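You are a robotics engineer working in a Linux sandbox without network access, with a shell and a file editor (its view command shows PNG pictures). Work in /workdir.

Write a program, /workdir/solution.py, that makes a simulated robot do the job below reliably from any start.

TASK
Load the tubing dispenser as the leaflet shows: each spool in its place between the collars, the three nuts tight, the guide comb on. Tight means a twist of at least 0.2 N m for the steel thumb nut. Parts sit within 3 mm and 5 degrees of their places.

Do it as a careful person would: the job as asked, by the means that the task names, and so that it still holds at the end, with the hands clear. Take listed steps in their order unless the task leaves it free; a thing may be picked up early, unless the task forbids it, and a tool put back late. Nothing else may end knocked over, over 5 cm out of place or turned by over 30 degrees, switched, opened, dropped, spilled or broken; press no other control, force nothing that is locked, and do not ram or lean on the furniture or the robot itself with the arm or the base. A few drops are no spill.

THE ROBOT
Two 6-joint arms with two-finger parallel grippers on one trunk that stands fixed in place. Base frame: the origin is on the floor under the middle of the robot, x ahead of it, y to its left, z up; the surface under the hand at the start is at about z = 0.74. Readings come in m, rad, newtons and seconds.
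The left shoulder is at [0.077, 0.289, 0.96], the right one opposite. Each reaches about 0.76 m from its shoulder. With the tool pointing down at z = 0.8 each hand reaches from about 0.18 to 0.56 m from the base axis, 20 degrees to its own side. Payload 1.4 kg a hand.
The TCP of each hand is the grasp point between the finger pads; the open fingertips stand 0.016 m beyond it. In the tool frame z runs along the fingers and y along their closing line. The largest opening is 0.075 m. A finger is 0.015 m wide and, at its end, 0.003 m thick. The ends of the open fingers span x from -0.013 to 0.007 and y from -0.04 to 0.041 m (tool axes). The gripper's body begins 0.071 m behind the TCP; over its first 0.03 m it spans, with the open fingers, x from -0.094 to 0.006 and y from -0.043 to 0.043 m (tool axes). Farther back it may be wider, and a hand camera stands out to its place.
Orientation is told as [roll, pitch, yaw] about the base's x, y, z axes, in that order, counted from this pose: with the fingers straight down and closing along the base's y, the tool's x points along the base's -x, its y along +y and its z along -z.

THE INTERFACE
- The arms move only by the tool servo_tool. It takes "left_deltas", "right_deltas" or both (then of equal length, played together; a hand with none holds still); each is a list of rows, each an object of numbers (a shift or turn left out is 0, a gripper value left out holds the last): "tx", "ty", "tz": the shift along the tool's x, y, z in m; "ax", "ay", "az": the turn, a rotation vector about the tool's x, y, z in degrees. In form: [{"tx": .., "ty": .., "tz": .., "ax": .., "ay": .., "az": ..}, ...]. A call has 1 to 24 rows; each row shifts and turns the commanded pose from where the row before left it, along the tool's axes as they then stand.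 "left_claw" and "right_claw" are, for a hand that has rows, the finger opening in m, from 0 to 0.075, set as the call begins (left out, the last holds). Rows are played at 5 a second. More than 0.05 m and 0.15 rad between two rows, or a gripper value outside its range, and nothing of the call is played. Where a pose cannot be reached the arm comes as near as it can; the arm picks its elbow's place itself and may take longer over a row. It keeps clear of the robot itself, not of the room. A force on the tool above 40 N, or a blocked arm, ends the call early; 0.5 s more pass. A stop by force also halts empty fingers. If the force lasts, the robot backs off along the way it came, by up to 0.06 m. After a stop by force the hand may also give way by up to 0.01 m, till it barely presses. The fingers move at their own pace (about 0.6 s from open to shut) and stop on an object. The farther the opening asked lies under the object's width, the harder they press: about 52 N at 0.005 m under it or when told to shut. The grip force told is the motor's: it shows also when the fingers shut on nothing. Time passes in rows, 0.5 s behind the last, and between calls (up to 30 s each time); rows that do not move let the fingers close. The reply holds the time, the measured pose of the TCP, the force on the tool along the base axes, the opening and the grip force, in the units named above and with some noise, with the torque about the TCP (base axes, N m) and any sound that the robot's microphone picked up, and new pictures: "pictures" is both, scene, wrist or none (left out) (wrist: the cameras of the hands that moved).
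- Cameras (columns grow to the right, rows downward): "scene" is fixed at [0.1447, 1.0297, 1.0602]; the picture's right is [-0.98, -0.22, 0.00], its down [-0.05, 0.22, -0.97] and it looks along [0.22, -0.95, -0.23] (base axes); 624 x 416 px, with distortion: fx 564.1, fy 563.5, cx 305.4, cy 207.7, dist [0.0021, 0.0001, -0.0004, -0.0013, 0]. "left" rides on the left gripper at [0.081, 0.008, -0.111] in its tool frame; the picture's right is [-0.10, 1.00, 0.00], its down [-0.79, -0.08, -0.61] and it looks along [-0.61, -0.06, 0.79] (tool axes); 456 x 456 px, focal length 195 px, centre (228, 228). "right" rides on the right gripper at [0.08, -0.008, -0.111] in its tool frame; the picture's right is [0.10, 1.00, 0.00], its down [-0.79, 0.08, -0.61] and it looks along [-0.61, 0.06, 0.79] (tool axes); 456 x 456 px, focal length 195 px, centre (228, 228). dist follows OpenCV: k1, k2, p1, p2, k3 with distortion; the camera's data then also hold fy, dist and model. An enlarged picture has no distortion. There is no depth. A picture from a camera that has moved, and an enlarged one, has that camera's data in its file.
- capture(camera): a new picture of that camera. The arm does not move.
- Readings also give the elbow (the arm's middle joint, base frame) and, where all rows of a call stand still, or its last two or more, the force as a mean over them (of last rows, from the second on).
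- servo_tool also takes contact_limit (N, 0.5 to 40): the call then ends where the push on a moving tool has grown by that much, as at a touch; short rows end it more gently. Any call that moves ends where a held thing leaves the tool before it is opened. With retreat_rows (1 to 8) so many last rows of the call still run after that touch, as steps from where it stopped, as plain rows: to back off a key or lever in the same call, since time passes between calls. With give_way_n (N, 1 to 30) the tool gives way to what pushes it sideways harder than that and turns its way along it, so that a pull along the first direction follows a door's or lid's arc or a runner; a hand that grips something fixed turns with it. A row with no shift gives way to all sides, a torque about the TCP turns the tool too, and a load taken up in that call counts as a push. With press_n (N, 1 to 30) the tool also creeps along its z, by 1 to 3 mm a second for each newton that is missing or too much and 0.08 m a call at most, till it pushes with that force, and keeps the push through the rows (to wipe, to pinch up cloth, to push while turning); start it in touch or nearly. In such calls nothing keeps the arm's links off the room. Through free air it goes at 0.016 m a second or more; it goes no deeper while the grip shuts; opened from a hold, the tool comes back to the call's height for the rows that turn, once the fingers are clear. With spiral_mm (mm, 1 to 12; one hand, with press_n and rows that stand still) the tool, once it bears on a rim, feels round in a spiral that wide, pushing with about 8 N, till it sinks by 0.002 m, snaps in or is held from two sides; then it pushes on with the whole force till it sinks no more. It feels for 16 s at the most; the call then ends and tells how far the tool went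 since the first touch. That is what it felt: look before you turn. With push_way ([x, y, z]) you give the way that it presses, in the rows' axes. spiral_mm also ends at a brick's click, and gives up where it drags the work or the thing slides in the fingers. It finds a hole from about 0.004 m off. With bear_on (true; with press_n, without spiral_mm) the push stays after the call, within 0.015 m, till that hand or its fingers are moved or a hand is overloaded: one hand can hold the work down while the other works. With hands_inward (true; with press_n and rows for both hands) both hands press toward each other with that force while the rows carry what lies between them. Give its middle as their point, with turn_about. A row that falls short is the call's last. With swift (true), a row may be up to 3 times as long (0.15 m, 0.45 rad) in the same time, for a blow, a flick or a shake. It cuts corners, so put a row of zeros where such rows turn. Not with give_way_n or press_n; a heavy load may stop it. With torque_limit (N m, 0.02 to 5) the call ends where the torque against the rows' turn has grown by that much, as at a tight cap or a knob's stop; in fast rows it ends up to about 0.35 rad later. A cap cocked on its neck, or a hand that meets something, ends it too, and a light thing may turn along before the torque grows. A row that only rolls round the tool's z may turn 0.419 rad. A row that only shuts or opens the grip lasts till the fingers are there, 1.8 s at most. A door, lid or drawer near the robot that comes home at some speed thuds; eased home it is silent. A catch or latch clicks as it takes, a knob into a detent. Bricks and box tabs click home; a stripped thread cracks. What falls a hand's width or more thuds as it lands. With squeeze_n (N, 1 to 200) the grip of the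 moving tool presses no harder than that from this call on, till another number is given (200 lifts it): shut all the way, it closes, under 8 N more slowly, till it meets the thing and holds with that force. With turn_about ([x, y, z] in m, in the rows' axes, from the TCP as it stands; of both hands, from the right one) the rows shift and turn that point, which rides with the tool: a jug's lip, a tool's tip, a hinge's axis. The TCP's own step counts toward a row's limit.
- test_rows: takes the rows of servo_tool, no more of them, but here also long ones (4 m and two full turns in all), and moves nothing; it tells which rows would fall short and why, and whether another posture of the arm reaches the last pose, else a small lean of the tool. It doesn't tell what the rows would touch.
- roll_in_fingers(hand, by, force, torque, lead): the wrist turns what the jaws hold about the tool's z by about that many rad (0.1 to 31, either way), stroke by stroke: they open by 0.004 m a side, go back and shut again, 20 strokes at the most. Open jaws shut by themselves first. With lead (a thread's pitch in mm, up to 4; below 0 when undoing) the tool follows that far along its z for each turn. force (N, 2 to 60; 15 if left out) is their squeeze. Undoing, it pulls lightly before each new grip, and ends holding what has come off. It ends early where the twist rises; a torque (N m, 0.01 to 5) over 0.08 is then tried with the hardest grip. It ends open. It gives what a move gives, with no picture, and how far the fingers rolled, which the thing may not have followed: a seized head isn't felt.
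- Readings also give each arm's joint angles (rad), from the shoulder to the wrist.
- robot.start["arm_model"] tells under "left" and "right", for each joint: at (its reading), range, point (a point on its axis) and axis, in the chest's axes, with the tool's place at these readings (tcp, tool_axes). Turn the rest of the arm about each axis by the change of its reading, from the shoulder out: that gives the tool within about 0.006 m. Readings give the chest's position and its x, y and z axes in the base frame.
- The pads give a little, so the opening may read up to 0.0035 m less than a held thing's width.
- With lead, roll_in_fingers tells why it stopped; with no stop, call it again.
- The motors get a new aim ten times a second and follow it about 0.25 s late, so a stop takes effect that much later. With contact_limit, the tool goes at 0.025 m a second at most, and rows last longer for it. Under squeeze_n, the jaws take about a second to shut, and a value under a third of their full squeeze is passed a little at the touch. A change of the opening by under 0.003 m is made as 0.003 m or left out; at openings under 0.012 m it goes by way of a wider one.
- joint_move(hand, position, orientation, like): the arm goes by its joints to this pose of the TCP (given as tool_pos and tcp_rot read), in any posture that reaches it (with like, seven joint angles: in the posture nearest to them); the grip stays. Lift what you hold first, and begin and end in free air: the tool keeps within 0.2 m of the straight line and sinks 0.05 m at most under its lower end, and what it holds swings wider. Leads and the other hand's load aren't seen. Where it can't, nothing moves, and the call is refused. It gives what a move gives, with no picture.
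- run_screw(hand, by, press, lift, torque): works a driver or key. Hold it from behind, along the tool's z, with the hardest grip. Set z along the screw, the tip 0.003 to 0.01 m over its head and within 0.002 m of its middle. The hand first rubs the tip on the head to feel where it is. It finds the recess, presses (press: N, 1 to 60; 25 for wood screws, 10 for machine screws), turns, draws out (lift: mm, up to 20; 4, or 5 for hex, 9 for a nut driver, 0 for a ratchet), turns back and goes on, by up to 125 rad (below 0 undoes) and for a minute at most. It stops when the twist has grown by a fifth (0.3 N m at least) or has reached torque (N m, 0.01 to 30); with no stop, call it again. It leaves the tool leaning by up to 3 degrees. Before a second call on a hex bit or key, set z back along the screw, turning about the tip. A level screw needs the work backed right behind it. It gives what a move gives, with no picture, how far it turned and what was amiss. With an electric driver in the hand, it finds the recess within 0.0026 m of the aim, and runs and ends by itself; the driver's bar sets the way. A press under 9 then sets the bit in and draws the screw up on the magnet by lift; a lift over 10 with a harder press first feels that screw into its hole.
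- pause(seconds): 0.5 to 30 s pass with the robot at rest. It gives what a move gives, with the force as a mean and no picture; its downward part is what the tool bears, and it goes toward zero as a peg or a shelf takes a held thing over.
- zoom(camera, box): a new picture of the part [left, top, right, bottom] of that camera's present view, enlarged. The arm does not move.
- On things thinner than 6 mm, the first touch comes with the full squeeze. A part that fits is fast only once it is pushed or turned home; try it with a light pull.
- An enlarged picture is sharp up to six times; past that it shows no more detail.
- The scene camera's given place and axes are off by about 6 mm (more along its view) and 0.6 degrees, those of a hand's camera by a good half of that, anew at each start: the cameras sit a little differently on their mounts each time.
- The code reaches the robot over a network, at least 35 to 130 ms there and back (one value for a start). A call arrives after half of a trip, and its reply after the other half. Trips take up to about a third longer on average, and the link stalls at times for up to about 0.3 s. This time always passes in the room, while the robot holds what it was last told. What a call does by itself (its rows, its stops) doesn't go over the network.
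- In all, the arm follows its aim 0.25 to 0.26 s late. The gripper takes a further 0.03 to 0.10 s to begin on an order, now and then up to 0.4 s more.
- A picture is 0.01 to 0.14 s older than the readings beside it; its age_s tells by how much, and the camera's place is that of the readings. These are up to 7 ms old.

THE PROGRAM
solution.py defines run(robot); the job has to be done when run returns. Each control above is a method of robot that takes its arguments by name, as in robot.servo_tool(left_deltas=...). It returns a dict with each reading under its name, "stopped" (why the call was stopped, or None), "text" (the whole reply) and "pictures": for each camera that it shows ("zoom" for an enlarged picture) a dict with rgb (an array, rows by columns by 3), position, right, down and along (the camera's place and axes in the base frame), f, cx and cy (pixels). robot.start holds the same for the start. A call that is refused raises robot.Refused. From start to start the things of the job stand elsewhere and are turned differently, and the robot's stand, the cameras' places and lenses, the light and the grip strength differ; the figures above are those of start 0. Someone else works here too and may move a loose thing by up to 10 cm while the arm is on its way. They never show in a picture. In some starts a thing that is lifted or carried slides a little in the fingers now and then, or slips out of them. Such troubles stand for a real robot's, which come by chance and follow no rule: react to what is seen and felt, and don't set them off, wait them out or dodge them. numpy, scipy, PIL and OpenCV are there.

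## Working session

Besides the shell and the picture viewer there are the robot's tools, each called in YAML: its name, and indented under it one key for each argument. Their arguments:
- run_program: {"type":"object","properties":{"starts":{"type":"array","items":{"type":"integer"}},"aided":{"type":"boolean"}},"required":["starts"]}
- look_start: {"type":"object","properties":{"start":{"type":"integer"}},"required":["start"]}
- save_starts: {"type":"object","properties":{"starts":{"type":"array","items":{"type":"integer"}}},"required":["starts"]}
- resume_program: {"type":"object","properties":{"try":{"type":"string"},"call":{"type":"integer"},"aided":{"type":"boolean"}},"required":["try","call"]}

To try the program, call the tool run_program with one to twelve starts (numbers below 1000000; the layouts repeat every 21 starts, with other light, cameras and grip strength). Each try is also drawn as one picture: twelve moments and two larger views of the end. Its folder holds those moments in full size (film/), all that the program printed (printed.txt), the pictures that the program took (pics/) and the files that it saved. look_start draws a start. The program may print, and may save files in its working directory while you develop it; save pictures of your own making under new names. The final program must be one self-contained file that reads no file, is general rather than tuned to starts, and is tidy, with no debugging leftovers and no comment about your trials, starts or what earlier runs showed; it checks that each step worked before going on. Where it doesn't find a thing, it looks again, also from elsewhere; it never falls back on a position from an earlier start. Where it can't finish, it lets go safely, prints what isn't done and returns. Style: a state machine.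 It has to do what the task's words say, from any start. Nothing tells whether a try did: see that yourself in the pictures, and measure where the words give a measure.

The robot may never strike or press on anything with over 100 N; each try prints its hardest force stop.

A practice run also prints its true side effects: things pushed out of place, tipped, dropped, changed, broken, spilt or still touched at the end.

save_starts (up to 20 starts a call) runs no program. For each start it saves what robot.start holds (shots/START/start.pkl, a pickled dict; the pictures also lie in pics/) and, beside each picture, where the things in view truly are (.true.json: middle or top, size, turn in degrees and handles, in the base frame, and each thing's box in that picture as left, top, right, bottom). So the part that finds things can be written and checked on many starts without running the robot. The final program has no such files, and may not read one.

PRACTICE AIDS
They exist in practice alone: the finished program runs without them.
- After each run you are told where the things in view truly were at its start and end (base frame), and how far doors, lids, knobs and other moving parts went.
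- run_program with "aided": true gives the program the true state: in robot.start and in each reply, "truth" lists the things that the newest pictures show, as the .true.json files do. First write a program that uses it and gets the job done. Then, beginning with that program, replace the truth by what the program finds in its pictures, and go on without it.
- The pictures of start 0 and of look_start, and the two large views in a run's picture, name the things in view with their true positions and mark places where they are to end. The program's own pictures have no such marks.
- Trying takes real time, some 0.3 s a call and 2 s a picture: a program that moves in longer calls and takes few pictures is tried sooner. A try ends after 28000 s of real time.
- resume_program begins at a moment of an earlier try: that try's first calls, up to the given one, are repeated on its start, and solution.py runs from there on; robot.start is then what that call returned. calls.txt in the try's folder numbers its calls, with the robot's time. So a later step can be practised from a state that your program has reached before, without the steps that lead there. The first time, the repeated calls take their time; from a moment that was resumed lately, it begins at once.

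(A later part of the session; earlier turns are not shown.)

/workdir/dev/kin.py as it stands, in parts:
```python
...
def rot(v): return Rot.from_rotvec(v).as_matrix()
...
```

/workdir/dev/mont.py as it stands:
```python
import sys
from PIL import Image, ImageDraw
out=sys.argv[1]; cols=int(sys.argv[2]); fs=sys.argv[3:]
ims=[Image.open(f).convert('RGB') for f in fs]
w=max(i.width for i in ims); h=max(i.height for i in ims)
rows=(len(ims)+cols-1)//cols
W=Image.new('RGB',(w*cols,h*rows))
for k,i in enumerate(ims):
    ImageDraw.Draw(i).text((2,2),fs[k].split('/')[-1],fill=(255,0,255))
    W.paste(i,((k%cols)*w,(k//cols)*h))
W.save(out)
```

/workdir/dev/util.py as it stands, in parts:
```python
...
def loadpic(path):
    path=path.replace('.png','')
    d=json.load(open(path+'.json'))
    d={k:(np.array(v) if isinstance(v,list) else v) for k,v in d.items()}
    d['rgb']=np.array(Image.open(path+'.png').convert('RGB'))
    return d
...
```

run_program:
  starts: [0,1,2,3,4,5,6,7,8,9,10,11]
  aided: true

```text
start 0: the program crashed; ended at 0 s after 1 calls; force stops 0; side effects: none; picture: runs/008_start0/film.png
truly, at the start (base frame, m): brass foot collar middle [0.287, -0.171, 0.75], turned -86.0 degrees; brass foot collar middle [0.291, -0.232, 0.75], turned -86.0 degrees; brass foot collar middle [0.295, -0.294, 0.75], turned -86.0 degrees; black tubing spool middle [0.357, 0.417, 0.762], turned -23.0 degrees; red tubing spool middle [0.265, 0.333, 0.762], turned 177.0 degrees; blue tubing spool middle [0.445, 0.413, 0.762], turned 17.0 degrees; black spacer middle [0.349, -0.166, 0.753], turned -86.0 degrees; black spacer middle [0.353, -0.228, 0.753], turned -86.0 degrees; black spacer middle [0.357, -0.29, 0.753], turned -86.0 degrees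; yellow tubing spool middle [0.441, 0.325, 0.762], turned -103.0 degrees; green tubing spool middle [0.269, 0.421, 0.762], turned -63.0 degrees; orange tubing spool middle [0.353, 0.329, 0.762], turned -143.0 degrees; white brake collar middle [0.41, -0.162, 0.75], turned -86.0 degrees; white brake collar middle [0.415, -0.224, 0.75], turned -86.0 degrees; white brake collar middle [0.419, -0.286, 0.75], turned -86.0 degrees; top bar middle [0.276, 0.112, 0.746], turned 95.0 degrees
truly, at the end (base frame, m): brass foot collar middle [0.287, -0.171, 0.75], turned -86.0 degrees; brass foot collar middle [0.291, -0.232, 0.75], turned -86.0 degrees; brass foot collar middle [0.295, -0.294, 0.75], turned -86.0 degrees; black tubing spool middle [0.357, 0.417, 0.762], turned -23.0 degrees; red tubing spool middle [0.265, 0.333, 0.762], turned 177.0 degrees; blue tubing spool middle [0.445, 0.413, 0.762], turned 17.0 degrees; black spacer middle [0.349, -0.166, 0.753], turned -86.0 degrees; black spacer middle [0.353, -0.228, 0.753], turned -86.0 degrees; black spacer middle [0.357, -0.29, 0.753], turned -86.0 degrees; yellow tubing spool middle [0.441, 0.325, 0.762], turned -103.0 degrees; green tubing spool middle [0.269, 0.421, 0.762], turned -63.0 degrees; orange tubing spool middle [0.353, 0.329, 0.762], turned -143.0 degrees; white brake collar middle [0.41, -0.162, 0.75], turned -86.0 degrees; white brake collar middle [0.415, -0.224, 0.75], turned -86.0 degrees; white brake collar middle [0.419, -0.286, 0.75], turned -86.0 degrees; top bar middle [0.276, 0.112, 0.746], turned 95.0 degrees
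Traceback (most recent call last):
  File "solution.py", line 72, in run
    r=robot.zoom(camera=h,box=[140,150,320,330]); out[h]=(r['pictures']['zoom'],r[h+'_opening'],robot.start['pictures'][h])
                                                                                ~^^^^^^^^^^^^^^
KeyError: 'left_opening'

start 1: the program crashed; ended at 0 s after 1 calls; force stops 0; side effects: none; picture: runs/008_start1/film.png
truly, at the start (base frame, m): brass foot collar middle [0.385, -0.141, 0.75], turned -98.0 degrees; brass foot collar middle [0.376, -0.202, 0.75], turned -98.0 degrees; brass foot collar middle [0.367, -0.264, 0.75], turned -98.0 degrees; black tubing spool middle [0.392, 0.416, 0.762], turned 4.0 degrees; red tubing spool middle [0.347, 0.3, 0.762], turned -156.0 degrees; blue tubing spool middle [0.472, 0.451, 0.762], turned 44.0 degrees; black spacer middle [0.446, -0.15, 0.753], turned -98.0 degrees; black spacer middle [0.437, -0.211, 0.753], turned -98.0 degrees; black spacer middle [0.428, -0.273, 0.753], turned -98.0 degrees; yellow tubing spool middle [0.508, 0.371, 0.762], turned -76.0 degrees; green tubing spool middle [0.311, 0.381, 0.762], turned -36.0 degrees; orange tubing spool middle [0.427, 0.335, 0.762], turned -116.0 degrees; white brake collar middle [0.508, -0.159, 0.75], turned -98.0 degrees; white brake collar middle [0.499, -0.22, 0.75], turned -98.0 degrees; white brake collar middle [0.49, -0.282, 0.75], turned -98.0 degrees; top bar middle [0.285, 0.059, 0.746], turned -86.0 degrees
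truly, at the end (base frame, m): brass foot collar middle [0.385, -0.141, 0.75], turned -98.0 degrees; brass foot collar middle [0.376, -0.202, 0.75], turned -98.0 degrees; brass foot collar middle [0.367, -0.264, 0.75], turned -98.0 degrees; black tubing spool middle [0.392, 0.416, 0.762], turned 4.0 degrees; red tubing spool middle [0.347, 0.3, 0.762], turned -156.0 degrees; blue tubing spool middle [0.472, 0.451, 0.762], turned 44.0 degrees; black spacer middle [0.446, -0.15, 0.753], turned -98.0 degrees; black spacer middle [0.437, -0.211, 0.753], turned -98.0 degrees; black spacer middle [0.428, -0.273, 0.753], turned -98.0 degrees; yellow tubing spool middle [0.508, 0.371, 0.762], turned -76.0 degrees; green tubing spool middle [0.311, 0.381, 0.762], turned -36.0 degrees; orange tubing spool middle [0.427, 0.335, 0.762], turned -116.0 degrees; white brake collar middle [0.508, -0.159, 0.75], turned -98.0 degrees; white brake collar middle [0.499, -0.22, 0.75], turned -98.0 degrees; white brake collar middle [0.49, -0.282, 0.75], turned -98.0 degrees; top bar middle [0.285, 0.059, 0.746], turned -86.0 degrees
Traceback (most recent call last):
  File "solution.py", line 72, in run
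    r=robot.zoom(camera=h,box=[140,150,320,330]); out[h]=(r['pictures']['zoom'],r[h+'_opening'],robot.start['pictures'][h])
                                                                                ~^^^^^^^^^^^^^^
KeyError: 'left_opening'

start 2: the program crashed; ended at 0 s after 1 calls; force stops 0; side effects: none; picture: runs/008_start2/film.png
truly, at the start (base frame, m): brass foot collar middle [0.401, -0.223, 0.75], turned -101.0 degrees; brass foot collar middle [0.389, -0.284, 0.75], turned -101.0 degrees; brass foot collar middle [0.378, -0.345, 0.75], turned -101.0 degrees; black tubing spool middle [0.528, 0.359, 0.762], turned -16.0 degrees; red tubing spool middle [0.446, 0.266, 0.762], turned -176.0 degrees; blue tubing spool middle [0.616, 0.365, 0.762], turned 24.0 degrees; black spacer middle [0.462, -0.235, 0.753], turned -101.0 degrees; yellow tubing spool middle [0.622, 0.277, 0.762], turned -96.0 degrees; green tubing spool middle [0.44, 0.353, 0.762], turned -56.0 degrees; orange tubing spool middle [0.534, 0.271, 0.762], turned -136.0 degrees; white brake collar middle [0.523, -0.246, 0.75], turned -101.0 degrees; white brake collar middle [0.511, -0.307, 0.75], turned -101.0 degrees; white brake collar middle [0.5, -0.368, 0.75], turned -101.0 degrees; top bar middle [0.676, -0.074, 0.746], turned 89.0 degrees; tube guide comb middle [0.424, 0.042, 0.755], turned -81.0 degrees; steel thumb nut middle [0.584, -0.258, 0.751], turned -101.0 degrees
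truly, at the end (base frame, m): brass foot collar middle [0.401, -0.223, 0.75], turned -101.0 degrees; brass foot collar middle [0.389, -0.284, 0.75], turned -101.0 degrees; brass foot collar middle [0.378, -0.345, 0.75], turned -101.0 degrees; black tubing spool middle [0.528, 0.359, 0.762], turned -16.0 degrees; red tubing spool middle [0.446, 0.266, 0.762], turned -176.0 degrees; blue tubing spool middle [0.616, 0.365, 0.762], turned 24.0 degrees; black spacer middle [0.462, -0.235, 0.753], turned -101.0 degrees; yellow tubing spool middle [0.622, 0.277, 0.762], turned -96.0 degrees; green tubing spool middle [0.44, 0.353, 0.762], turned -56.0 degrees; orange tubing spool middle [0.534, 0.271, 0.762], turned -136.0 degrees; white brake collar middle [0.523, -0.246, 0.75], turned -101.0 degrees; white brake collar middle [0.511, -0.307, 0.75], turned -101.0 degrees; white brake collar middle [0.5, -0.368, 0.75], turned -101.0 degrees; top bar middle [0.676, -0.074, 0.746], turned 89.0 degrees; tube guide comb middle [0.424, 0.042, 0.755], turned -81.0 degrees; steel thumb nut middle [0.584, -0.258, 0.751], turned -101.0 degrees
Traceback (most recent call last):
  File "solution.py", line 72, in run
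    r=robot.zoom(camera=h,box=[140,150,320,330]); out[h]=(r['pictures']['zoom'],r[h+'_opening'],robot.start['pictures'][h])
                                                                                ~^^^^^^^^^^^^^^
KeyError: 'left_opening'

start 3: the program crashed; ended at 0 s after 1 calls; force stops 0; side effects: none; picture: runs/008_start3/film.png
truly, at the start (base frame, m): brass foot collar middle [0.421, -0.114, 0.75], turned -76.0 degrees; brass foot collar middle [0.436, -0.174, 0.75], turned -76.0 degrees; brass foot collar middle [0.451, -0.234, 0.75], turned -76.0 degrees; black tubing spool middle [0.437, 0.495, 0.762], turned -30.0 degrees; red tubing spool middle [0.335, 0.425, 0.762], turned 170.0 degrees; blue tubing spool middle [0.524, 0.48, 0.762], turned 10.0 degrees; black spacer middle [0.482, -0.099, 0.753], turned -76.0 degrees; black spacer middle [0.496, -0.159, 0.753], turned -76.0 degrees; black spacer middle [0.511, -0.22, 0.753], turned -76.0 degrees; yellow tubing spool middle [0.508, 0.393, 0.762], turned -110.0 degrees; green tubing spool middle [0.351, 0.511, 0.762], turned -70.0 degrees; orange tubing spool middle [0.422, 0.409, 0.762], turned -150.0 degrees; white brake collar middle [0.542, -0.084, 0.75], turned -76.0 degrees; white brake collar middle [0.557, -0.145, 0.75], turned -76.0 degrees; white brake collar middle [0.571, -0.205, 0.75], turned -76.0 degrees; top bar middle [0.34, 0.153, 0.746], turned -89.0 degrees
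truly, at the end (base frame, m): brass foot collar middle [0.421, -0.114, 0.75], turned -76.0 degrees; brass foot collar middle [0.436, -0.174, 0.75], turned -76.0 degrees; brass foot collar middle [0.451, -0.234, 0.75], turned -76.0 degrees; black tubing spool middle [0.437, 0.495, 0.762], turned -30.0 degrees; red tubing spool middle [0.335, 0.425, 0.762], turned 170.0 degrees; blue tubing spool middle [0.524, 0.48, 0.762], turned 10.0 degrees; black spacer middle [0.482, -0.099, 0.753], turned -76.0 degrees; black spacer middle [0.496, -0.159, 0.753], turned -76.0 degrees; black spacer middle [0.511, -0.22, 0.753], turned -76.0 degrees; yellow tubing spool middle [0.508, 0.393, 0.762], turned -110.0 degrees; green tubing spool middle [0.351, 0.511, 0.762], turned -70.0 degrees; orange tubing spool middle [0.422, 0.409, 0.762], turned -150.0 degrees; white brake collar middle [0.542, -0.084, 0.75], turned -76.0 degrees; white brake collar middle [0.557, -0.145, 0.75], turned -76.0 degrees; white brake collar middle [0.571, -0.205, 0.75], turned -76.0 degrees; top bar middle [0.34, 0.153, 0.746], turned -89.0 degrees
Traceback (most recent call last):
  File "solution.py", line 72, in run
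    r=robot.zoom(camera=h,box=[140,150,320,330]); out[h]=(r['pictures']['zoom'],r[h+'_opening'],robot.start['pictures'][h])
                                                                                ~^^^^^^^^^^^^^^
KeyError: 'left_opening'

start 4: the program crashed; ended at 0 s after 1 calls; force stops 0; side effects: none; picture: runs/008_start4/film.png
truly, at the start (base frame, m): brass foot collar middle [0.359, -0.244, 0.75], turned -90.0 degrees; brass foot collar middle [0.359, -0.306, 0.75], turned -90.0 degrees; brass foot collar middle [0.359, -0.368, 0.75], turned -90.0 degrees; black tubing spool middle [0.409, 0.387, 0.762], turned -27.0 degrees; red tubing spool middle [0.311, 0.311, 0.762], turned 173.0 degrees; blue tubing spool middle [0.497, 0.376, 0.762], turned 13.0 degrees; black spacer middle [0.421, -0.244, 0.753], turned -90.0 degrees; black spacer middle [0.421, -0.306, 0.753], turned -90.0 degrees; black spacer middle [0.421, -0.368, 0.753], turned -90.0 degrees; yellow tubing spool middle [0.486, 0.289, 0.762], turned -107.0 degrees; green tubing spool middle [0.322, 0.398, 0.762], turned -67.0 degrees; orange tubing spool middle [0.398, 0.3, 0.762], turned -147.0 degrees; white brake collar middle [0.483, -0.244, 0.75], turned -90.0 degrees; white brake collar middle [0.483, -0.306, 0.75], turned -90.0 degrees; white brake collar middle [0.483, -0.368, 0.75], turned -90.0 degrees; top bar middle [0.559, -0.027, 0.746], turned -80.0 degrees
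truly, at the end (base frame, m): brass foot collar middle [0.359, -0.244, 0.75], turned -90.0 degrees; brass foot collar middle [0.359, -0.306, 0.75], turned -90.0 degrees; brass foot collar middle [0.359, -0.368, 0.75], turned -90.0 degrees; black tubing spool middle [0.409, 0.387, 0.762], turned -27.0 degrees; red tubing spool middle [0.311, 0.311, 0.762], turned 173.0 degrees; blue tubing spool middle [0.497, 0.376, 0.762], turned 13.0 degrees; black spacer middle [0.421, -0.244, 0.753], turned -90.0 degrees; black spacer middle [0.421, -0.306, 0.753], turned -90.0 degrees; black spacer middle [0.421, -0.368, 0.753], turned -90.0 degrees; yellow tubing spool middle [0.486, 0.289, 0.762], turned -107.0 degrees; green tubing spool middle [0.322, 0.398, 0.762], turned -67.0 degrees; orange tubing spool middle [0.398, 0.3, 0.762], turned -147.0 degrees; white brake collar middle [0.483, -0.244, 0.75], turned -90.0 degrees; white brake collar middle [0.483, -0.306, 0.75], turned -90.0 degrees; white brake collar middle [0.483, -0.368, 0.75], turned -90.0 degrees; top bar middle [0.559, -0.027, 0.746], turned -80.0 degrees
Traceback (most recent call last):
  File "solution.py", line 72, in run
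    r=robot.zoom(camera=h,box=[140,150,320,330]); out[h]=(r['pictures']['zoom'],r[h+'_opening'],robot.start['pictures'][h])
                                                                                ~^^^^^^^^^^^^^^
KeyError: 'left_opening'

start 5: the program crashed; ended at 0 s after 1 calls; force stops 0; side effects: none; picture: runs/008_start5/film.png
truly, at the start (base frame, m): brass foot collar middle [0.416, -0.252, 0.75], turned -80.0 degrees; brass foot collar middle [0.426, -0.313, 0.75], turned -80.0 degrees; brass foot collar middle [0.437, -0.374, 0.75], turned -80.0 degrees; black tubing spool middle [0.529, 0.414, 0.762], turned -10.0 degrees; red tubing spool middle [0.458, 0.312, 0.762], turned -170.0 degrees; blue tubing spool middle [0.616, 0.429, 0.762], turned 30.0 degrees; black spacer middle [0.477, -0.241, 0.753], turned -80.0 degrees; black spacer middle [0.487, -0.302, 0.753], turned -80.0 degrees; black spacer middle [0.498, -0.363, 0.753], turned -80.0 degrees; yellow tubing spool middle [0.631, 0.343, 0.762], turned -90.0 degrees; green tubing spool middle [0.442, 0.398, 0.762], turned -50.0 degrees; orange tubing spool middle [0.545, 0.327, 0.762], turned -130.0 degrees; white brake collar middle [0.538, -0.231, 0.75], turned -80.0 degrees; white brake collar middle [0.548, -0.292, 0.75], turned -80.0 degrees; white brake collar middle [0.559, -0.353, 0.75], turned -80.0 degrees; top bar middle [0.42, 0.043, 0.746], turned 78.0 degrees
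truly, at the end (base frame, m): brass foot collar middle [0.416, -0.252, 0.75], turned -80.0 degrees; brass foot collar middle [0.426, -0.313, 0.75], turned -80.0 degrees; brass foot collar middle [0.437, -0.374, 0.75], turned -80.0 degrees; black tubing spool middle [0.529, 0.414, 0.762], turned -10.0 degrees; red tubing spool middle [0.458, 0.312, 0.762], turned -170.0 degrees; blue tubing spool middle [0.616, 0.429, 0.762], turned 30.0 degrees; black spacer middle [0.477, -0.241, 0.753], turned -80.0 degrees; black spacer middle [0.487, -0.302, 0.753], turned -80.0 degrees; black spacer middle [0.498, -0.363, 0.753], turned -80.0 degrees; yellow tubing spool middle [0.631, 0.343, 0.762], turned -90.0 degrees; green tubing spool middle [0.442, 0.398, 0.762], turned -50.0 degrees; orange tubing spool middle [0.545, 0.327, 0.762], turned -130.0 degrees; white brake collar middle [0.538, -0.231, 0.75], turned -80.0 degrees; white brake collar middle [0.548, -0.292, 0.75], turned -80.0 degrees; white brake collar middle [0.559, -0.353, 0.75], turned -80.0 degrees; top bar middle [0.42, 0.043, 0.746], turned 78.0 degrees
Traceback (most recent call last):
  File "solution.py", line 72, in run
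    r=robot.zoom(camera=h,box=[140,150,320,330]); out[h]=(r['pictures']['zoom'],r[h+'_opening'],robot.start['pictures'][h])
                                                                                ~^^^^^^^^^^^^^^
KeyError: 'left_opening'

start 6: the program crashed; ended at 0 s after 1 calls; force stops 0; side effects: none; picture: runs/008_start6/film.png
truly, at the start (base frame, m): brass foot collar middle [0.463, -0.094, 0.75], turned -91.0 degrees; brass foot collar middle [0.462, -0.156, 0.75], turned -91.0 degrees; brass foot collar middle [0.46, -0.218, 0.75], turned -91.0 degrees; black tubing spool middle [0.492, 0.474, 0.762], turned -31.0 degrees; red tubing spool middle [0.389, 0.404, 0.762], turned 169.0 degrees; blue tubing spool middle [0.579, 0.458, 0.762], turned 9.0 degrees; black spacer middle [0.525, -0.096, 0.753], turned -91.0 degrees; black spacer middle [0.524, -0.158, 0.753], turned -91.0 degrees; black spacer middle [0.522, -0.22, 0.753], turned -91.0 degrees; yellow tubing spool middle [0.562, 0.371, 0.762], turned -111.0 degrees; green tubing spool middle [0.406, 0.491, 0.762], turned -71.0 degrees; orange tubing spool middle [0.476, 0.388, 0.762], turned -151.0 degrees; white brake collar middle [0.587, -0.097, 0.75], turned -91.0 degrees; white brake collar middle [0.586, -0.159, 0.75], turned -91.0 degrees; white brake collar middle [0.584, -0.221, 0.75], turned -91.0 degrees; top bar middle [0.364, 0.06, 0.746], turned -98.0 degrees
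truly, at the end (base frame, m): brass foot collar middle [0.463, -0.094, 0.75], turned -91.0 degrees; brass foot collar middle [0.462, -0.156, 0.75], turned -91.0 degrees; brass foot collar middle [0.46, -0.218, 0.75], turned -91.0 degrees; black tubing spool middle [0.492, 0.474, 0.762], turned -31.0 degrees; red tubing spool middle [0.389, 0.404, 0.762], turned 169.0 degrees; blue tubing spool middle [0.579, 0.458, 0.762], turned 9.0 degrees; black spacer middle [0.525, -0.096, 0.753], turned -91.0 degrees; black spacer middle [0.524, -0.158, 0.753], turned -91.0 degrees; black spacer middle [0.522, -0.22, 0.753], turned -91.0 degrees; yellow tubing spool middle [0.562, 0.371, 0.762], turned -111.0 degrees; green tubing spool middle [0.406, 0.491, 0.762], turned -71.0 degrees; orange tubing spool middle [0.476, 0.388, 0.762], turned -151.0 degrees; white brake collar middle [0.587, -0.097, 0.75], turned -91.0 degrees; white brake collar middle [0.586, -0.159, 0.75], turned -91.0 degrees; white brake collar middle [0.584, -0.221, 0.75], turned -91.0 degrees; top bar middle [0.364, 0.06, 0.746], turned -98.0 degrees
Traceback (most recent call last):
  File "solution.py", line 72, in run
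    r=robot.zoom(camera=h,box=[140,150,320,330]); out[h]=(r['pictures']['zoom'],r[h+'_opening'],robot.start['pictures'][h])
                                                                                ~^^^^^^^^^^^^^^
KeyError: 'left_opening'

start 7: the program crashed; ended at 0 s after 1 calls; force stops 0; side effects: none; picture: runs/008_start7/film.png
truly, at the start (base frame, m): brass foot collar middle [0.377, -0.26, 0.75], turned -89.0 degrees; brass foot collar middle [0.379, -0.322, 0.75], turned -89.0 degrees; brass foot collar middle [0.38, -0.383, 0.75], turned -89.0 degrees; black tubing spool middle [0.369, 0.319, 0.762], turned -18.0 degrees; red tubing spool middle [0.284, 0.228, 0.762], turned -178.0 degrees; blue tubing spool middle [0.457, 0.322, 0.762], turned 22.0 degrees; black spacer middle [0.439, -0.258, 0.753], turned -89.0 degrees; black spacer middle [0.441, -0.32, 0.753], turned -89.0 degrees; black spacer middle [0.442, -0.382, 0.753], turned -89.0 degrees; yellow tubing spool middle [0.46, 0.234, 0.762], turned -98.0 degrees; green tubing spool middle [0.281, 0.316, 0.762], turned -58.0 degrees; orange tubing spool middle [0.372, 0.231, 0.762], turned -138.0 degrees; white brake collar middle [0.501, -0.257, 0.75], turned -89.0 degrees; white brake collar middle [0.503, -0.319, 0.75], turned -89.0 degrees; white brake collar middle [0.504, -0.381, 0.75], turned -89.0 degrees; top bar middle [0.274, -0.056, 0.746], turned -99.0 degrees
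truly, at the end (base frame, m): brass foot collar middle [0.377, -0.26, 0.75], turned -89.0 degrees; brass foot collar middle [0.379, -0.322, 0.75], turned -89.0 degrees; brass foot collar middle [0.38, -0.383, 0.75], turned -89.0 degrees; black tubing spool middle [0.369, 0.319, 0.762], turned -18.0 degrees; red tubing spool middle [0.284, 0.228, 0.762], turned -178.0 degrees; blue tubing spool middle [0.457, 0.322, 0.762], turned 22.0 degrees; black spacer middle [0.439, -0.258, 0.753], turned -89.0 degrees; black spacer middle [0.441, -0.32, 0.753], turned -89.0 degrees; black spacer middle [0.442, -0.382, 0.753], turned -89.0 degrees; yellow tubing spool middle [0.46, 0.234, 0.762], turned -98.0 degrees; green tubing spool middle [0.281, 0.316, 0.762], turned -58.0 degrees; orange tubing spool middle [0.372, 0.231, 0.762], turned -138.0 degrees; white brake collar middle [0.501, -0.257, 0.75], turned -89.0 degrees; white brake collar middle [0.503, -0.319, 0.75], turned -89.0 degrees; white brake collar middle [0.504, -0.381, 0.75], turned -89.0 degrees; top bar middle [0.274, -0.056, 0.746], turned -99.0 degrees
Traceback (most recent call last):
  File "solution.py", line 72, in run
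    r=robot.zoom(camera=h,box=[140,150,320,330]); out[h]=(r['pictures']['zoom'],r[h+'_opening'],robot.start['pictures'][h])
                                                                                ~^^^^^^^^^^^^^^
KeyError: 'left_opening'

start 8: the program crashed; ended at 0 s after 1 calls; force stops 0; side effects: none; picture: runs/008_start8/film.png
truly, at the start (base frame, m): brass foot collar middle [0.389, -0.282, 0.75], turned -74.0 degrees; brass foot collar middle [0.407, -0.341, 0.75], turned -74.0 degrees; brass foot collar middle [0.424, -0.401, 0.75], turned -74.0 degrees; black tubing spool middle [0.465, 0.411, 0.762], turned -6.0 degrees; red tubing spool middle [0.401, 0.304, 0.762], turned -166.0 degrees; blue tubing spool middle [0.55, 0.432, 0.762], turned 34.0 degrees; black spacer middle [0.449, -0.264, 0.753], turned -74.0 degrees; black spacer middle [0.466, -0.324, 0.753], turned -74.0 degrees; black spacer middle [0.483, -0.384, 0.753], turned -74.0 degrees; yellow tubing spool middle [0.571, 0.347, 0.762], turned -86.0 degrees; green tubing spool middle [0.379, 0.389, 0.762], turned -46.0 degrees; orange tubing spool middle [0.486, 0.325, 0.762], turned -126.0 degrees; white brake collar middle [0.508, -0.247, 0.75], turned -74.0 degrees; white brake collar middle [0.526, -0.307, 0.75], turned -74.0 degrees; white brake collar middle [0.543, -0.366, 0.75], turned -74.0 degrees; top bar middle [0.658, 0.07, 0.746], turned 86.0 degrees
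truly, at the end (base frame, m): brass foot collar middle [0.389, -0.282, 0.75], turned -74.0 degrees; brass foot collar middle [0.407, -0.341, 0.75], turned -74.0 degrees; brass foot collar middle [0.424, -0.401, 0.75], turned -74.0 degrees; black tubing spool middle [0.465, 0.411, 0.762], turned -6.0 degrees; red tubing spool middle [0.401, 0.304, 0.762], turned -166.0 degrees; blue tubing spool middle [0.55, 0.432, 0.762], turned 34.0 degrees; black spacer middle [0.449, -0.264, 0.753], turned -74.0 degrees; black spacer middle [0.466, -0.324, 0.753], turned -74.0 degrees; black spacer middle [0.483, -0.384, 0.753], turned -74.0 degrees; yellow tubing spool middle [0.571, 0.347, 0.762], turned -86.0 degrees; green tubing spool middle [0.379, 0.389, 0.762], turned -46.0 degrees; orange tubing spool middle [0.486, 0.325, 0.762], turned -126.0 degrees; white brake collar middle [0.508, -0.247, 0.75], turned -74.0 degrees; white brake collar middle [0.526, -0.307, 0.75], turned -74.0 degrees; white brake collar middle [0.543, -0.366, 0.75], turned -74.0 degrees; top bar middle [0.658, 0.07, 0.746], turned 86.0 degrees
Traceback (most recent call last):
  File "solution.py", line 72, in run
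    r=robot.zoom(camera=h,box=[140,150,320,330]); out[h]=(r['pictures']['zoom'],r[h+'_opening'],robot.start['pictures'][h])
                                                                                ~^^^^^^^^^^^^^^
KeyError: 'left_opening'

start 9: the program crashed; ended at 0 s after 1 calls; force stops 0; side effects: none; picture: runs/008_start9/film.png
truly, at the start (base frame, m): brass foot collar middle [0.498, -0.128, 0.75], turned -109.0 degrees; brass foot collar middle [0.478, -0.187, 0.75], turned -109.0 degrees; brass foot collar middle [0.459, -0.246, 0.75], turned -109.0 degrees; black tubing spool middle [0.484, 0.445, 0.762], turned -29.0 degrees; red tubing spool middle [0.384, 0.371, 0.762], turned 171.0 degrees; blue tubing spool middle [0.571, 0.431, 0.762], turned 11.0 degrees; black spacer middle [0.557, -0.148, 0.753], turned -109.0 degrees; black spacer middle [0.537, -0.207, 0.753], turned -109.0 degrees; black spacer middle [0.517, -0.265, 0.753], turned -109.0 degrees; yellow tubing spool middle [0.558, 0.345, 0.762], turned -109.0 degrees; green tubing spool middle [0.397, 0.458, 0.762], turned -69.0 degrees; orange tubing spool middle [0.471, 0.358, 0.762], turned -149.0 degrees; white brake collar middle [0.616, -0.168, 0.75], turned -109.0 degrees; white brake collar middle [0.596, -0.227, 0.75], turned -109.0 degrees; white brake collar middle [0.576, -0.285, 0.75], turned -109.0 degrees; top bar middle [0.422, 0.114, 0.746], turned -95.0 degrees
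truly, at the end (base frame, m): brass foot collar middle [0.498, -0.128, 0.75], turned -109.0 degrees; brass foot collar middle [0.478, -0.187, 0.75], turned -109.0 degrees; brass foot collar middle [0.459, -0.246, 0.75], turned -109.0 degrees; black tubing spool middle [0.484, 0.445, 0.762], turned -29.0 degrees; red tubing spool middle [0.384, 0.371, 0.762], turned 171.0 degrees; blue tubing spool middle [0.571, 0.431, 0.762], turned 11.0 degrees; black spacer middle [0.557, -0.148, 0.753], turned -109.0 degrees; black spacer middle [0.537, -0.207, 0.753], turned -109.0 degrees; black spacer middle [0.517, -0.265, 0.753], turned -109.0 degrees; yellow tubing spool middle [0.558, 0.345, 0.762], turned -109.0 degrees; green tubing spool middle [0.397, 0.458, 0.762], turned -69.0 degrees; orange tubing spool middle [0.471, 0.358, 0.762], turned -149.0 degrees; white brake collar middle [0.616, -0.168, 0.75], turned -109.0 degrees; white brake collar middle [0.596, -0.227, 0.75], turned -109.0 degrees; white brake collar middle [0.576, -0.285, 0.75], turned -109.0 degrees; top bar middle [0.422, 0.114, 0.746], turned -95.0 degrees
Traceback (most recent call last):
  File "solution.py", line 72, in run
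    r=robot.zoom(camera=h,box=[140,150,320,330]); out[h]=(r['pictures']['zoom'],r[h+'_opening'],robot.start['pictures'][h])
                                                                                ~^^^^^^^^^^^^^^
KeyError: 'left_opening'

start 10: the program crashed; ended at 0 s after 1 calls; force stops 0; side effects: none; picture: runs/008_start10/film.png
truly, at the start (base frame, m): brass foot collar middle [0.465, -0.223, 0.75], turned -111.0 degrees; brass foot collar middle [0.442, -0.28, 0.75], turned -111.0 degrees; brass foot collar middle [0.419, -0.338, 0.75], turned -111.0 degrees; black tubing spool middle [0.366, 0.383, 0.762], turned -20.0 degrees; red tubing spool middle [0.278, 0.295, 0.762], turned -180.0 degrees; blue tubing spool middle [0.454, 0.383, 0.762], turned 20.0 degrees; black spacer middle [0.522, -0.245, 0.753], turned -111.0 degrees; black spacer middle [0.5, -0.303, 0.753], turned -111.0 degrees; black spacer middle [0.477, -0.361, 0.753], turned -111.0 degrees; yellow tubing spool middle [0.454, 0.295, 0.762], turned -100.0 degrees; green tubing spool middle [0.278, 0.383, 0.762], turned -60.0 degrees; orange tubing spool middle [0.366, 0.295, 0.762], turned -140.0 degrees; white brake collar middle [0.58, -0.268, 0.75], turned -111.0 degrees; white brake collar middle [0.557, -0.326, 0.75], turned -111.0 degrees; white brake collar middle [0.535, -0.383, 0.75], turned -111.0 degrees; top bar middle [0.319, -0.029, 0.746], turned 101.0 degrees
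truly, at the end (base frame, m): brass foot collar middle [0.465, -0.223, 0.75], turned -111.0 degrees; brass foot collar middle [0.442, -0.28, 0.75], turned -111.0 degrees; brass foot collar middle [0.419, -0.338, 0.75], turned -111.0 degrees; black tubing spool middle [0.366, 0.383, 0.762], turned -20.0 degrees; red tubing spool middle [0.278, 0.295, 0.762], turned -180.0 degrees; blue tubing spool middle [0.454, 0.383, 0.762], turned 20.0 degrees; black spacer middle [0.522, -0.245, 0.753], turned -111.0 degrees; black spacer middle [0.5, -0.303, 0.753], turned -111.0 degrees; black spacer middle [0.477, -0.361, 0.753], turned -111.0 degrees; yellow tubing spool middle [0.454, 0.295, 0.762], turned -100.0 degrees; green tubing spool middle [0.278, 0.383, 0.762], turned -60.0 degrees; orange tubing spool middle [0.366, 0.295, 0.762], turned -140.0 degrees; white brake collar middle [0.58, -0.268, 0.75], turned -111.0 degrees; white brake collar middle [0.557, -0.326, 0.75], turned -111.0 degrees; white brake collar middle [0.535, -0.383, 0.75], turned -111.0 degrees; top bar middle [0.319, -0.029, 0.746], turned 101.0 degrees
Traceback (most recent call last):
  File "solution.py", line 72, in run
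    r=robot.zoom(camera=h,box=[140,150,320,330]); out[h]=(r['pictures']['zoom'],r[h+'_opening'],robot.start['pictures'][h])
                                                                                ~^^^^^^^^^^^^^^
KeyError: 'left_opening'

start 11: the program crashed; ended at 0 s after 1 calls; force stops 0; side effects: none; picture: runs/008_start11/film.png
truly, at the start (base frame, m): brass foot collar middle [0.437, -0.207, 0.75], turned -96.0 degrees; brass foot collar middle [0.431, -0.269, 0.75], turned -96.0 degrees; brass foot collar middle [0.425, -0.33, 0.75], turned -96.0 degrees; black tubing spool middle [0.541, 0.392, 0.762], turned -15.0 degrees; red tubing spool middle [0.46, 0.297, 0.762], turned -175.0 degrees; blue tubing spool middle [0.628, 0.399, 0.762], turned 25.0 degrees; black spacer middle [0.499, -0.213, 0.753], turned -96.0 degrees; black spacer middle [0.493, -0.275, 0.753], turned -96.0 degrees; black spacer middle [0.487, -0.337, 0.753], turned -96.0 degrees; yellow tubing spool middle [0.636, 0.311, 0.762], turned -95.0 degrees; green tubing spool middle [0.453, 0.385, 0.762], turned -55.0 degrees; orange tubing spool middle [0.548, 0.304, 0.762], turned -135.0 degrees; white brake collar middle [0.561, -0.219, 0.75], turned -96.0 degrees; white brake collar middle [0.555, -0.281, 0.75], turned -96.0 degrees; white brake collar middle [0.548, -0.343, 0.75], turned -96.0 degrees; top bar middle [0.425, -0.023, 0.746], turned -80.0 degrees
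truly, at the end (base frame, m): brass foot collar middle [0.437, -0.207, 0.75], turned -96.0 degrees; brass foot collar middle [0.431, -0.269, 0.75], turned -96.0 degrees; brass foot collar middle [0.425, -0.33, 0.75], turned -96.0 degrees; black tubing spool middle [0.541, 0.392, 0.762], turned -15.0 degrees; red tubing spool middle [0.46, 0.297, 0.762], turned -175.0 degrees; blue tubing spool middle [0.628, 0.399, 0.762], turned 25.0 degrees; black spacer middle [0.499, -0.213, 0.753], turned -96.0 degrees; black spacer middle [0.493, -0.275, 0.753], turned -96.0 degrees; black spacer middle [0.487, -0.337, 0.753], turned -96.0 degrees; yellow tubing spool middle [0.636, 0.311, 0.762], turned -95.0 degrees; green tubing spool middle [0.453, 0.385, 0.762], turned -55.0 degrees; orange tubing spool middle [0.548, 0.304, 0.762], turned -135.0 degrees; white brake collar middle [0.561, -0.219, 0.75], turned -96.0 degrees; white brake collar middle [0.555, -0.281, 0.75], turned -96.0 degrees; white brake collar middle [0.548, -0.343, 0.75], turned -96.0 degrees; top bar middle [0.425, -0.023, 0.746], turned -80.0 degrees
Traceback (most recent call last):
  File "solution.py", line 72, in run
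    r=robot.zoom(camera=h,box=[140,150,320,330]); out[h]=(r['pictures']['zoom'],r[h+'_opening'],robot.start['pictures'][h])
                                                                                ~^^^^^^^^^^^^^^
KeyError: 'left_opening'
```

```bash
cd /workdir; python3 dev/mont.py tmp/m.png 4 $(for s in 0 1 2 3 4 5 6 7; do echo runs/008_start$s/pics/001_zoom.png; done); cat runs/008_start0/pics/001_zoom.json
```

```text
{"position": [0.2395, 0.1093, 1.0766], "right": [0.1025, 0.9948, 0.0051], "down": [0.7764, -0.0832, 0.6247], "along": [0.6218, -0.0602, -0.7809], "f": 495.0, "cx": 222.9, "cy": 197.6, "age_s": 0.029}
```

View /workdir/tmp/m.png

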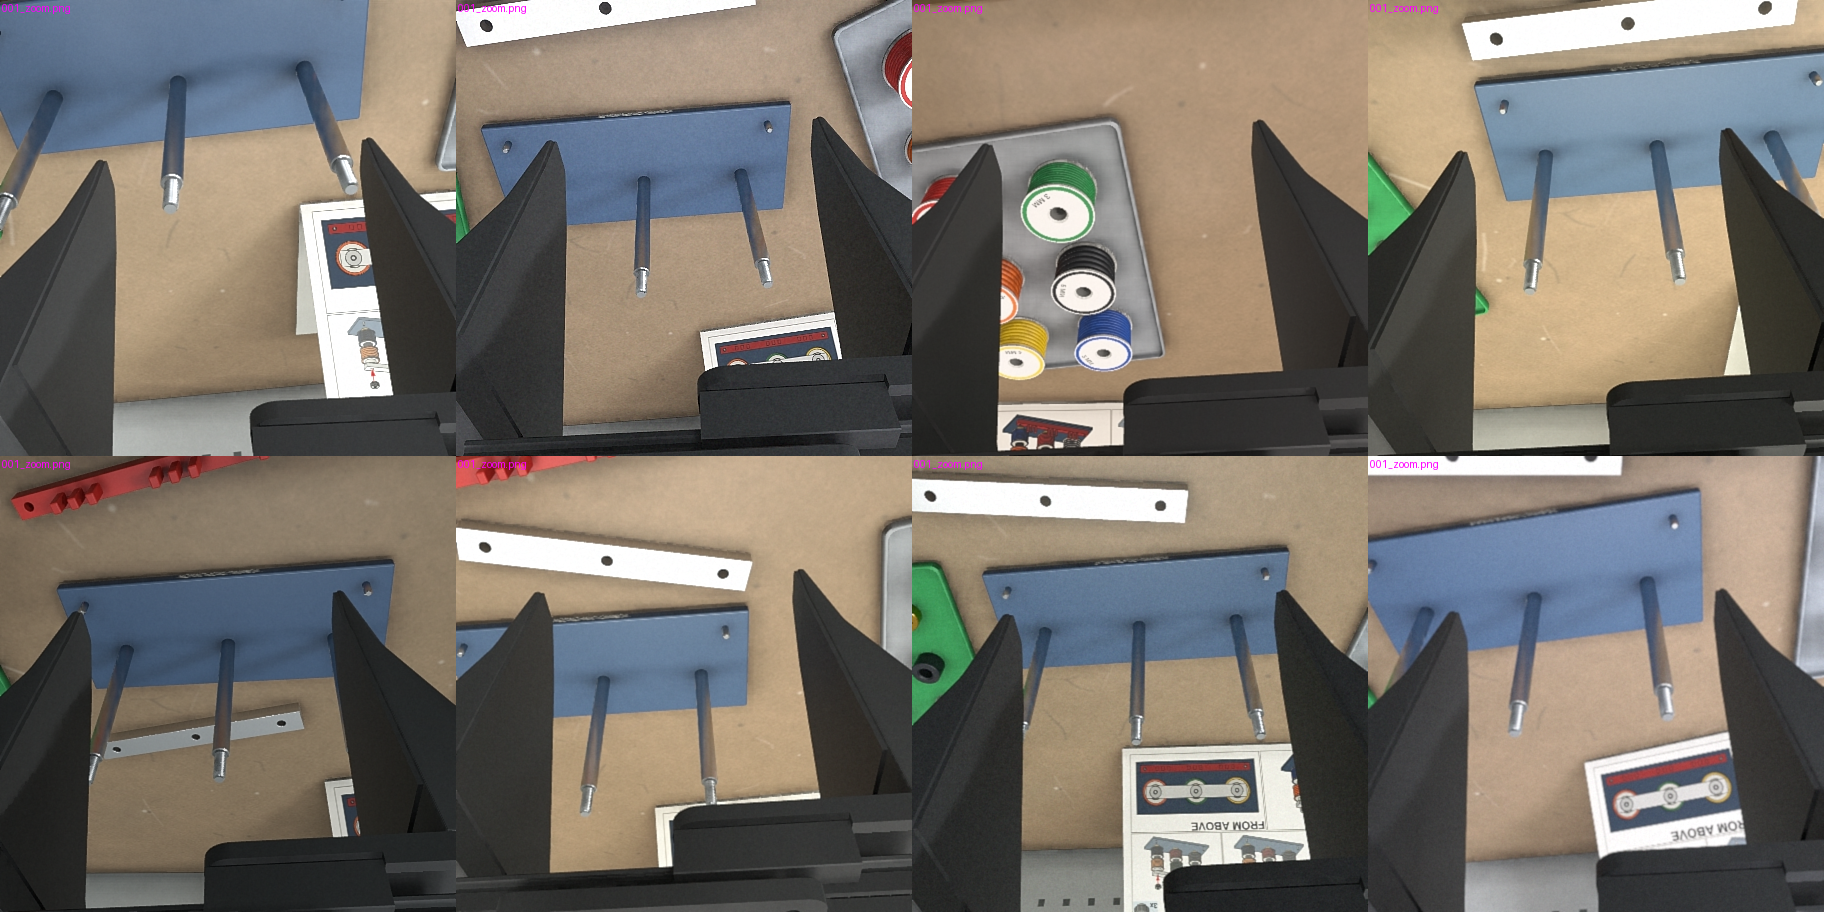

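```bash
cd /workdir; cat > dev/fing.py <<'E'
import sys; sys.path.insert(0,'/workdir/dev')
from kin import *; from util import *
import cv2
from scipy.optimize import least_squares
from scipy.ndimage import map_coordinates
np.set_printoptions(precision=2,suppress=True,linewidth=200)
MP=np.array([0.0805,0.008,-0.1104]); MR=rot([-0.4964,-0.5478,1.6017])
pics=[loadpic(f'runs/008_start{s}/pics/001_zoom.png') for s in range(12)]
g0=np.array([7,16,-5,16,-28,3,7,8,-9,7,20,-44,0.])
def outline(g):
    x1,z1,x2,z2,z3,t0,x4,t4,z4,x5,t5,z5,dw=g*1e-3; w=0.0375+dw; P=[];T=[];N=[]
    for s in (-1,1):
        pts=np.array([(-0.055,w,z3),(x2,w,z2),(x1,w,z1),(x1,w+t0,z1),(x4,w+t4,z4),(x5,w+t5,z5)])*[1,s,1]
        for k,(n,a,b) in enumerate([(14,.2,.93),(5,.2,.8),(2,.35,.65),(8,.12,.85),(8,.1,.55)]):
            t=np.linspace(a,b,n); P.append(pts[k]+np.outer(t,pts[k+1]-pts[k])); T.append(np.tile((pts[k+1]-pts[k])*s,(n,1)))
    return np.concatenate(P),np.concatenate(T)
def proj(pic,m,P):
    Q=(P-MP-m[:3]*1e-3)@(MR@rot(np.radians(m[3:])))
    return np.stack([pic['cx']-.5+pic['f']*Q[:,0]/Q[:,2],pic['cy']-.5+pic['f']*Q[:,1]/Q[:,2]],1)
def nrm(pic,m,P,T):
    uv=proj(pic,m,P); t=proj(pic,m,P+1e-3*T)-uv; t/=np.linalg.norm(t,axis=1,keepdims=True); return uv,np.stack([t[:,1],-t[:,0]],1)
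G=[cv2.GaussianBlur(p['rgb'].astype(np.float32).max(2),(0,0),0.8) for p in pics]
M=np.zeros((12,6)); P,T=outline(g0)
for i,pic in enumerate(pics):
    best=(-1e9,)
    L=np.minimum(G[i],110)
    for a in np.arange(-12,12,1.):
      for b in np.arange(-12,12,1.):
        m=np.r_[MR@[a,b,0],0,0,0]; uv,n=nrm(pic,m,P,T)
        f=lambda d: map_coordinates(L,(uv+d*n).T[::-1],order=1,mode='nearest')
        sc=(f(4)-f(-4)).mean()
        if sc>best[0]: best=(sc,m)
    M[i]=best[1]
g=g0.copy()
for rng in (8,6,4,3,3):
    P,T=outline(g); obs=[]
    for i,pic in enumerate(pics):
        uv,n=nrm(pic,M[i],P,T); s=np.arange(-rng,rng+.01,.25)
        X=uv[:,None]+s[:,None]*n[:,None]; a=map_coordinates(G[i],[X[...,1],X[...,0]],order=1,mode='nearest'); d=a[:,4:]-a[:,:-4]; k=d.argmax(1)
        obs.append((uv+n*s[2:-2][k][:,None],n,np.clip(d.max(1)/15,0,1)))
    def res(x):
        g=x[:13]; P,T=outline(g); r=[(g-g0)/[1,1,4,4,10,2,2,5,8,4,10,.1,.1]]
        for i,pic in enumerate(pics):
            m=x[13+6*i:19+6*i]; r+=[m/[3,3,3,.3,.3,.3],((proj(pic,m,P)-obs[i][0])*obs[i][1]).sum(1)*obs[i][2]/0.7]
        return np.concatenate(r)
    r=least_squares(res,np.r_[g,M.ravel()],loss='soft_l1'); g=r.x[:13]; M=r.x[13:].reshape(12,6); print(r.cost,np.median(np.abs(r.fun))*.7,g)
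print(M,M.mean(0),M.std(0))
ims=[]
for i in (0,1,4,7):
    im=pics[i]['rgb'].copy(); im=cv2.resize(im[100:330,40:456],None,fx=2,fy=2)
    for u,v in proj(pics[i],M[i],outline(g)[0]): cv2.circle(im,(int((u+.5-40)*2),int((v+.5-100)*2)),1,(255,0,0),-1)
    ims.append(im)
cv2.imwrite('tmp/m.png',np.vstack([np.hstack(ims[:2]),np.hstack(ims[2:])])[...,::-1])
E
python3 dev/fing.py
```

```text
588.1030201481408 0.2920201087632638 [  6.46  15.88  -5.7   15.8  -45.66   2.8    8.63   6.47 -14.49  10.03  17.85 -44.    -0.01]
323.21024561039565 0.2412869712024973 [  6.1   15.93  -7.35  16.01 -54.27   2.82   9.42   5.68 -15.59  12.35  14.49 -44.    -0.  ]
189.35837310930714 0.21833209030391043 [  5.86  15.91  -7.79  15.69 -56.     2.86   9.35   5.58 -15.61  11.28  15.37 -44.     0.  ]
147.90259586868586 0.21231263389893867 [  5.85  15.93  -7.88  15.65 -56.02   2.86   9.26   5.6  -15.42  11.21  15.41 -44.     0.  ]
142.32999106101778 0.23090481884507075 [  5.84  15.93  -7.89  15.65 -55.98   2.87   9.29   5.59 -15.49  11.34  15.27 -44.     0.  ]
[[ 2.52 -2.96  2.88  0.14 -0.08  0.02]
 [-2.22 -2.27  0.1  -0.02  0.08  0.17]
 [-3.58  1.96  2.81  0.13  0.41  0.3 ]
 [ 0.47 -1.62  0.78  0.14  0.26  0.19]
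 [ 1.79  3.44 -0.12  0.34  0.46 -0.06]
 [-1.31  1.58 -3.32 -0.24  0.41  0.31]
 [-0.29 -3.16  6.23  0.07  0.07  0.3 ]
 [ 0.72  0.1   3.05  0.09  0.35  0.21]
 [-1.46 -3.85  0.98 -0.15  0.54  0.12]
 [ 1.05 -1.85 -2.82  0.1   0.37  0.31]
 [ 3.11 -2.79 -3.2   0.06  0.41  0.3 ]
 [ 0.87 -2.4  -2.12 -0.2   0.24 -0.05]] [ 0.14 -1.15  0.44  0.04  0.29  0.18] [1.9  2.25 2.85 0.16 0.18 0.14]
```

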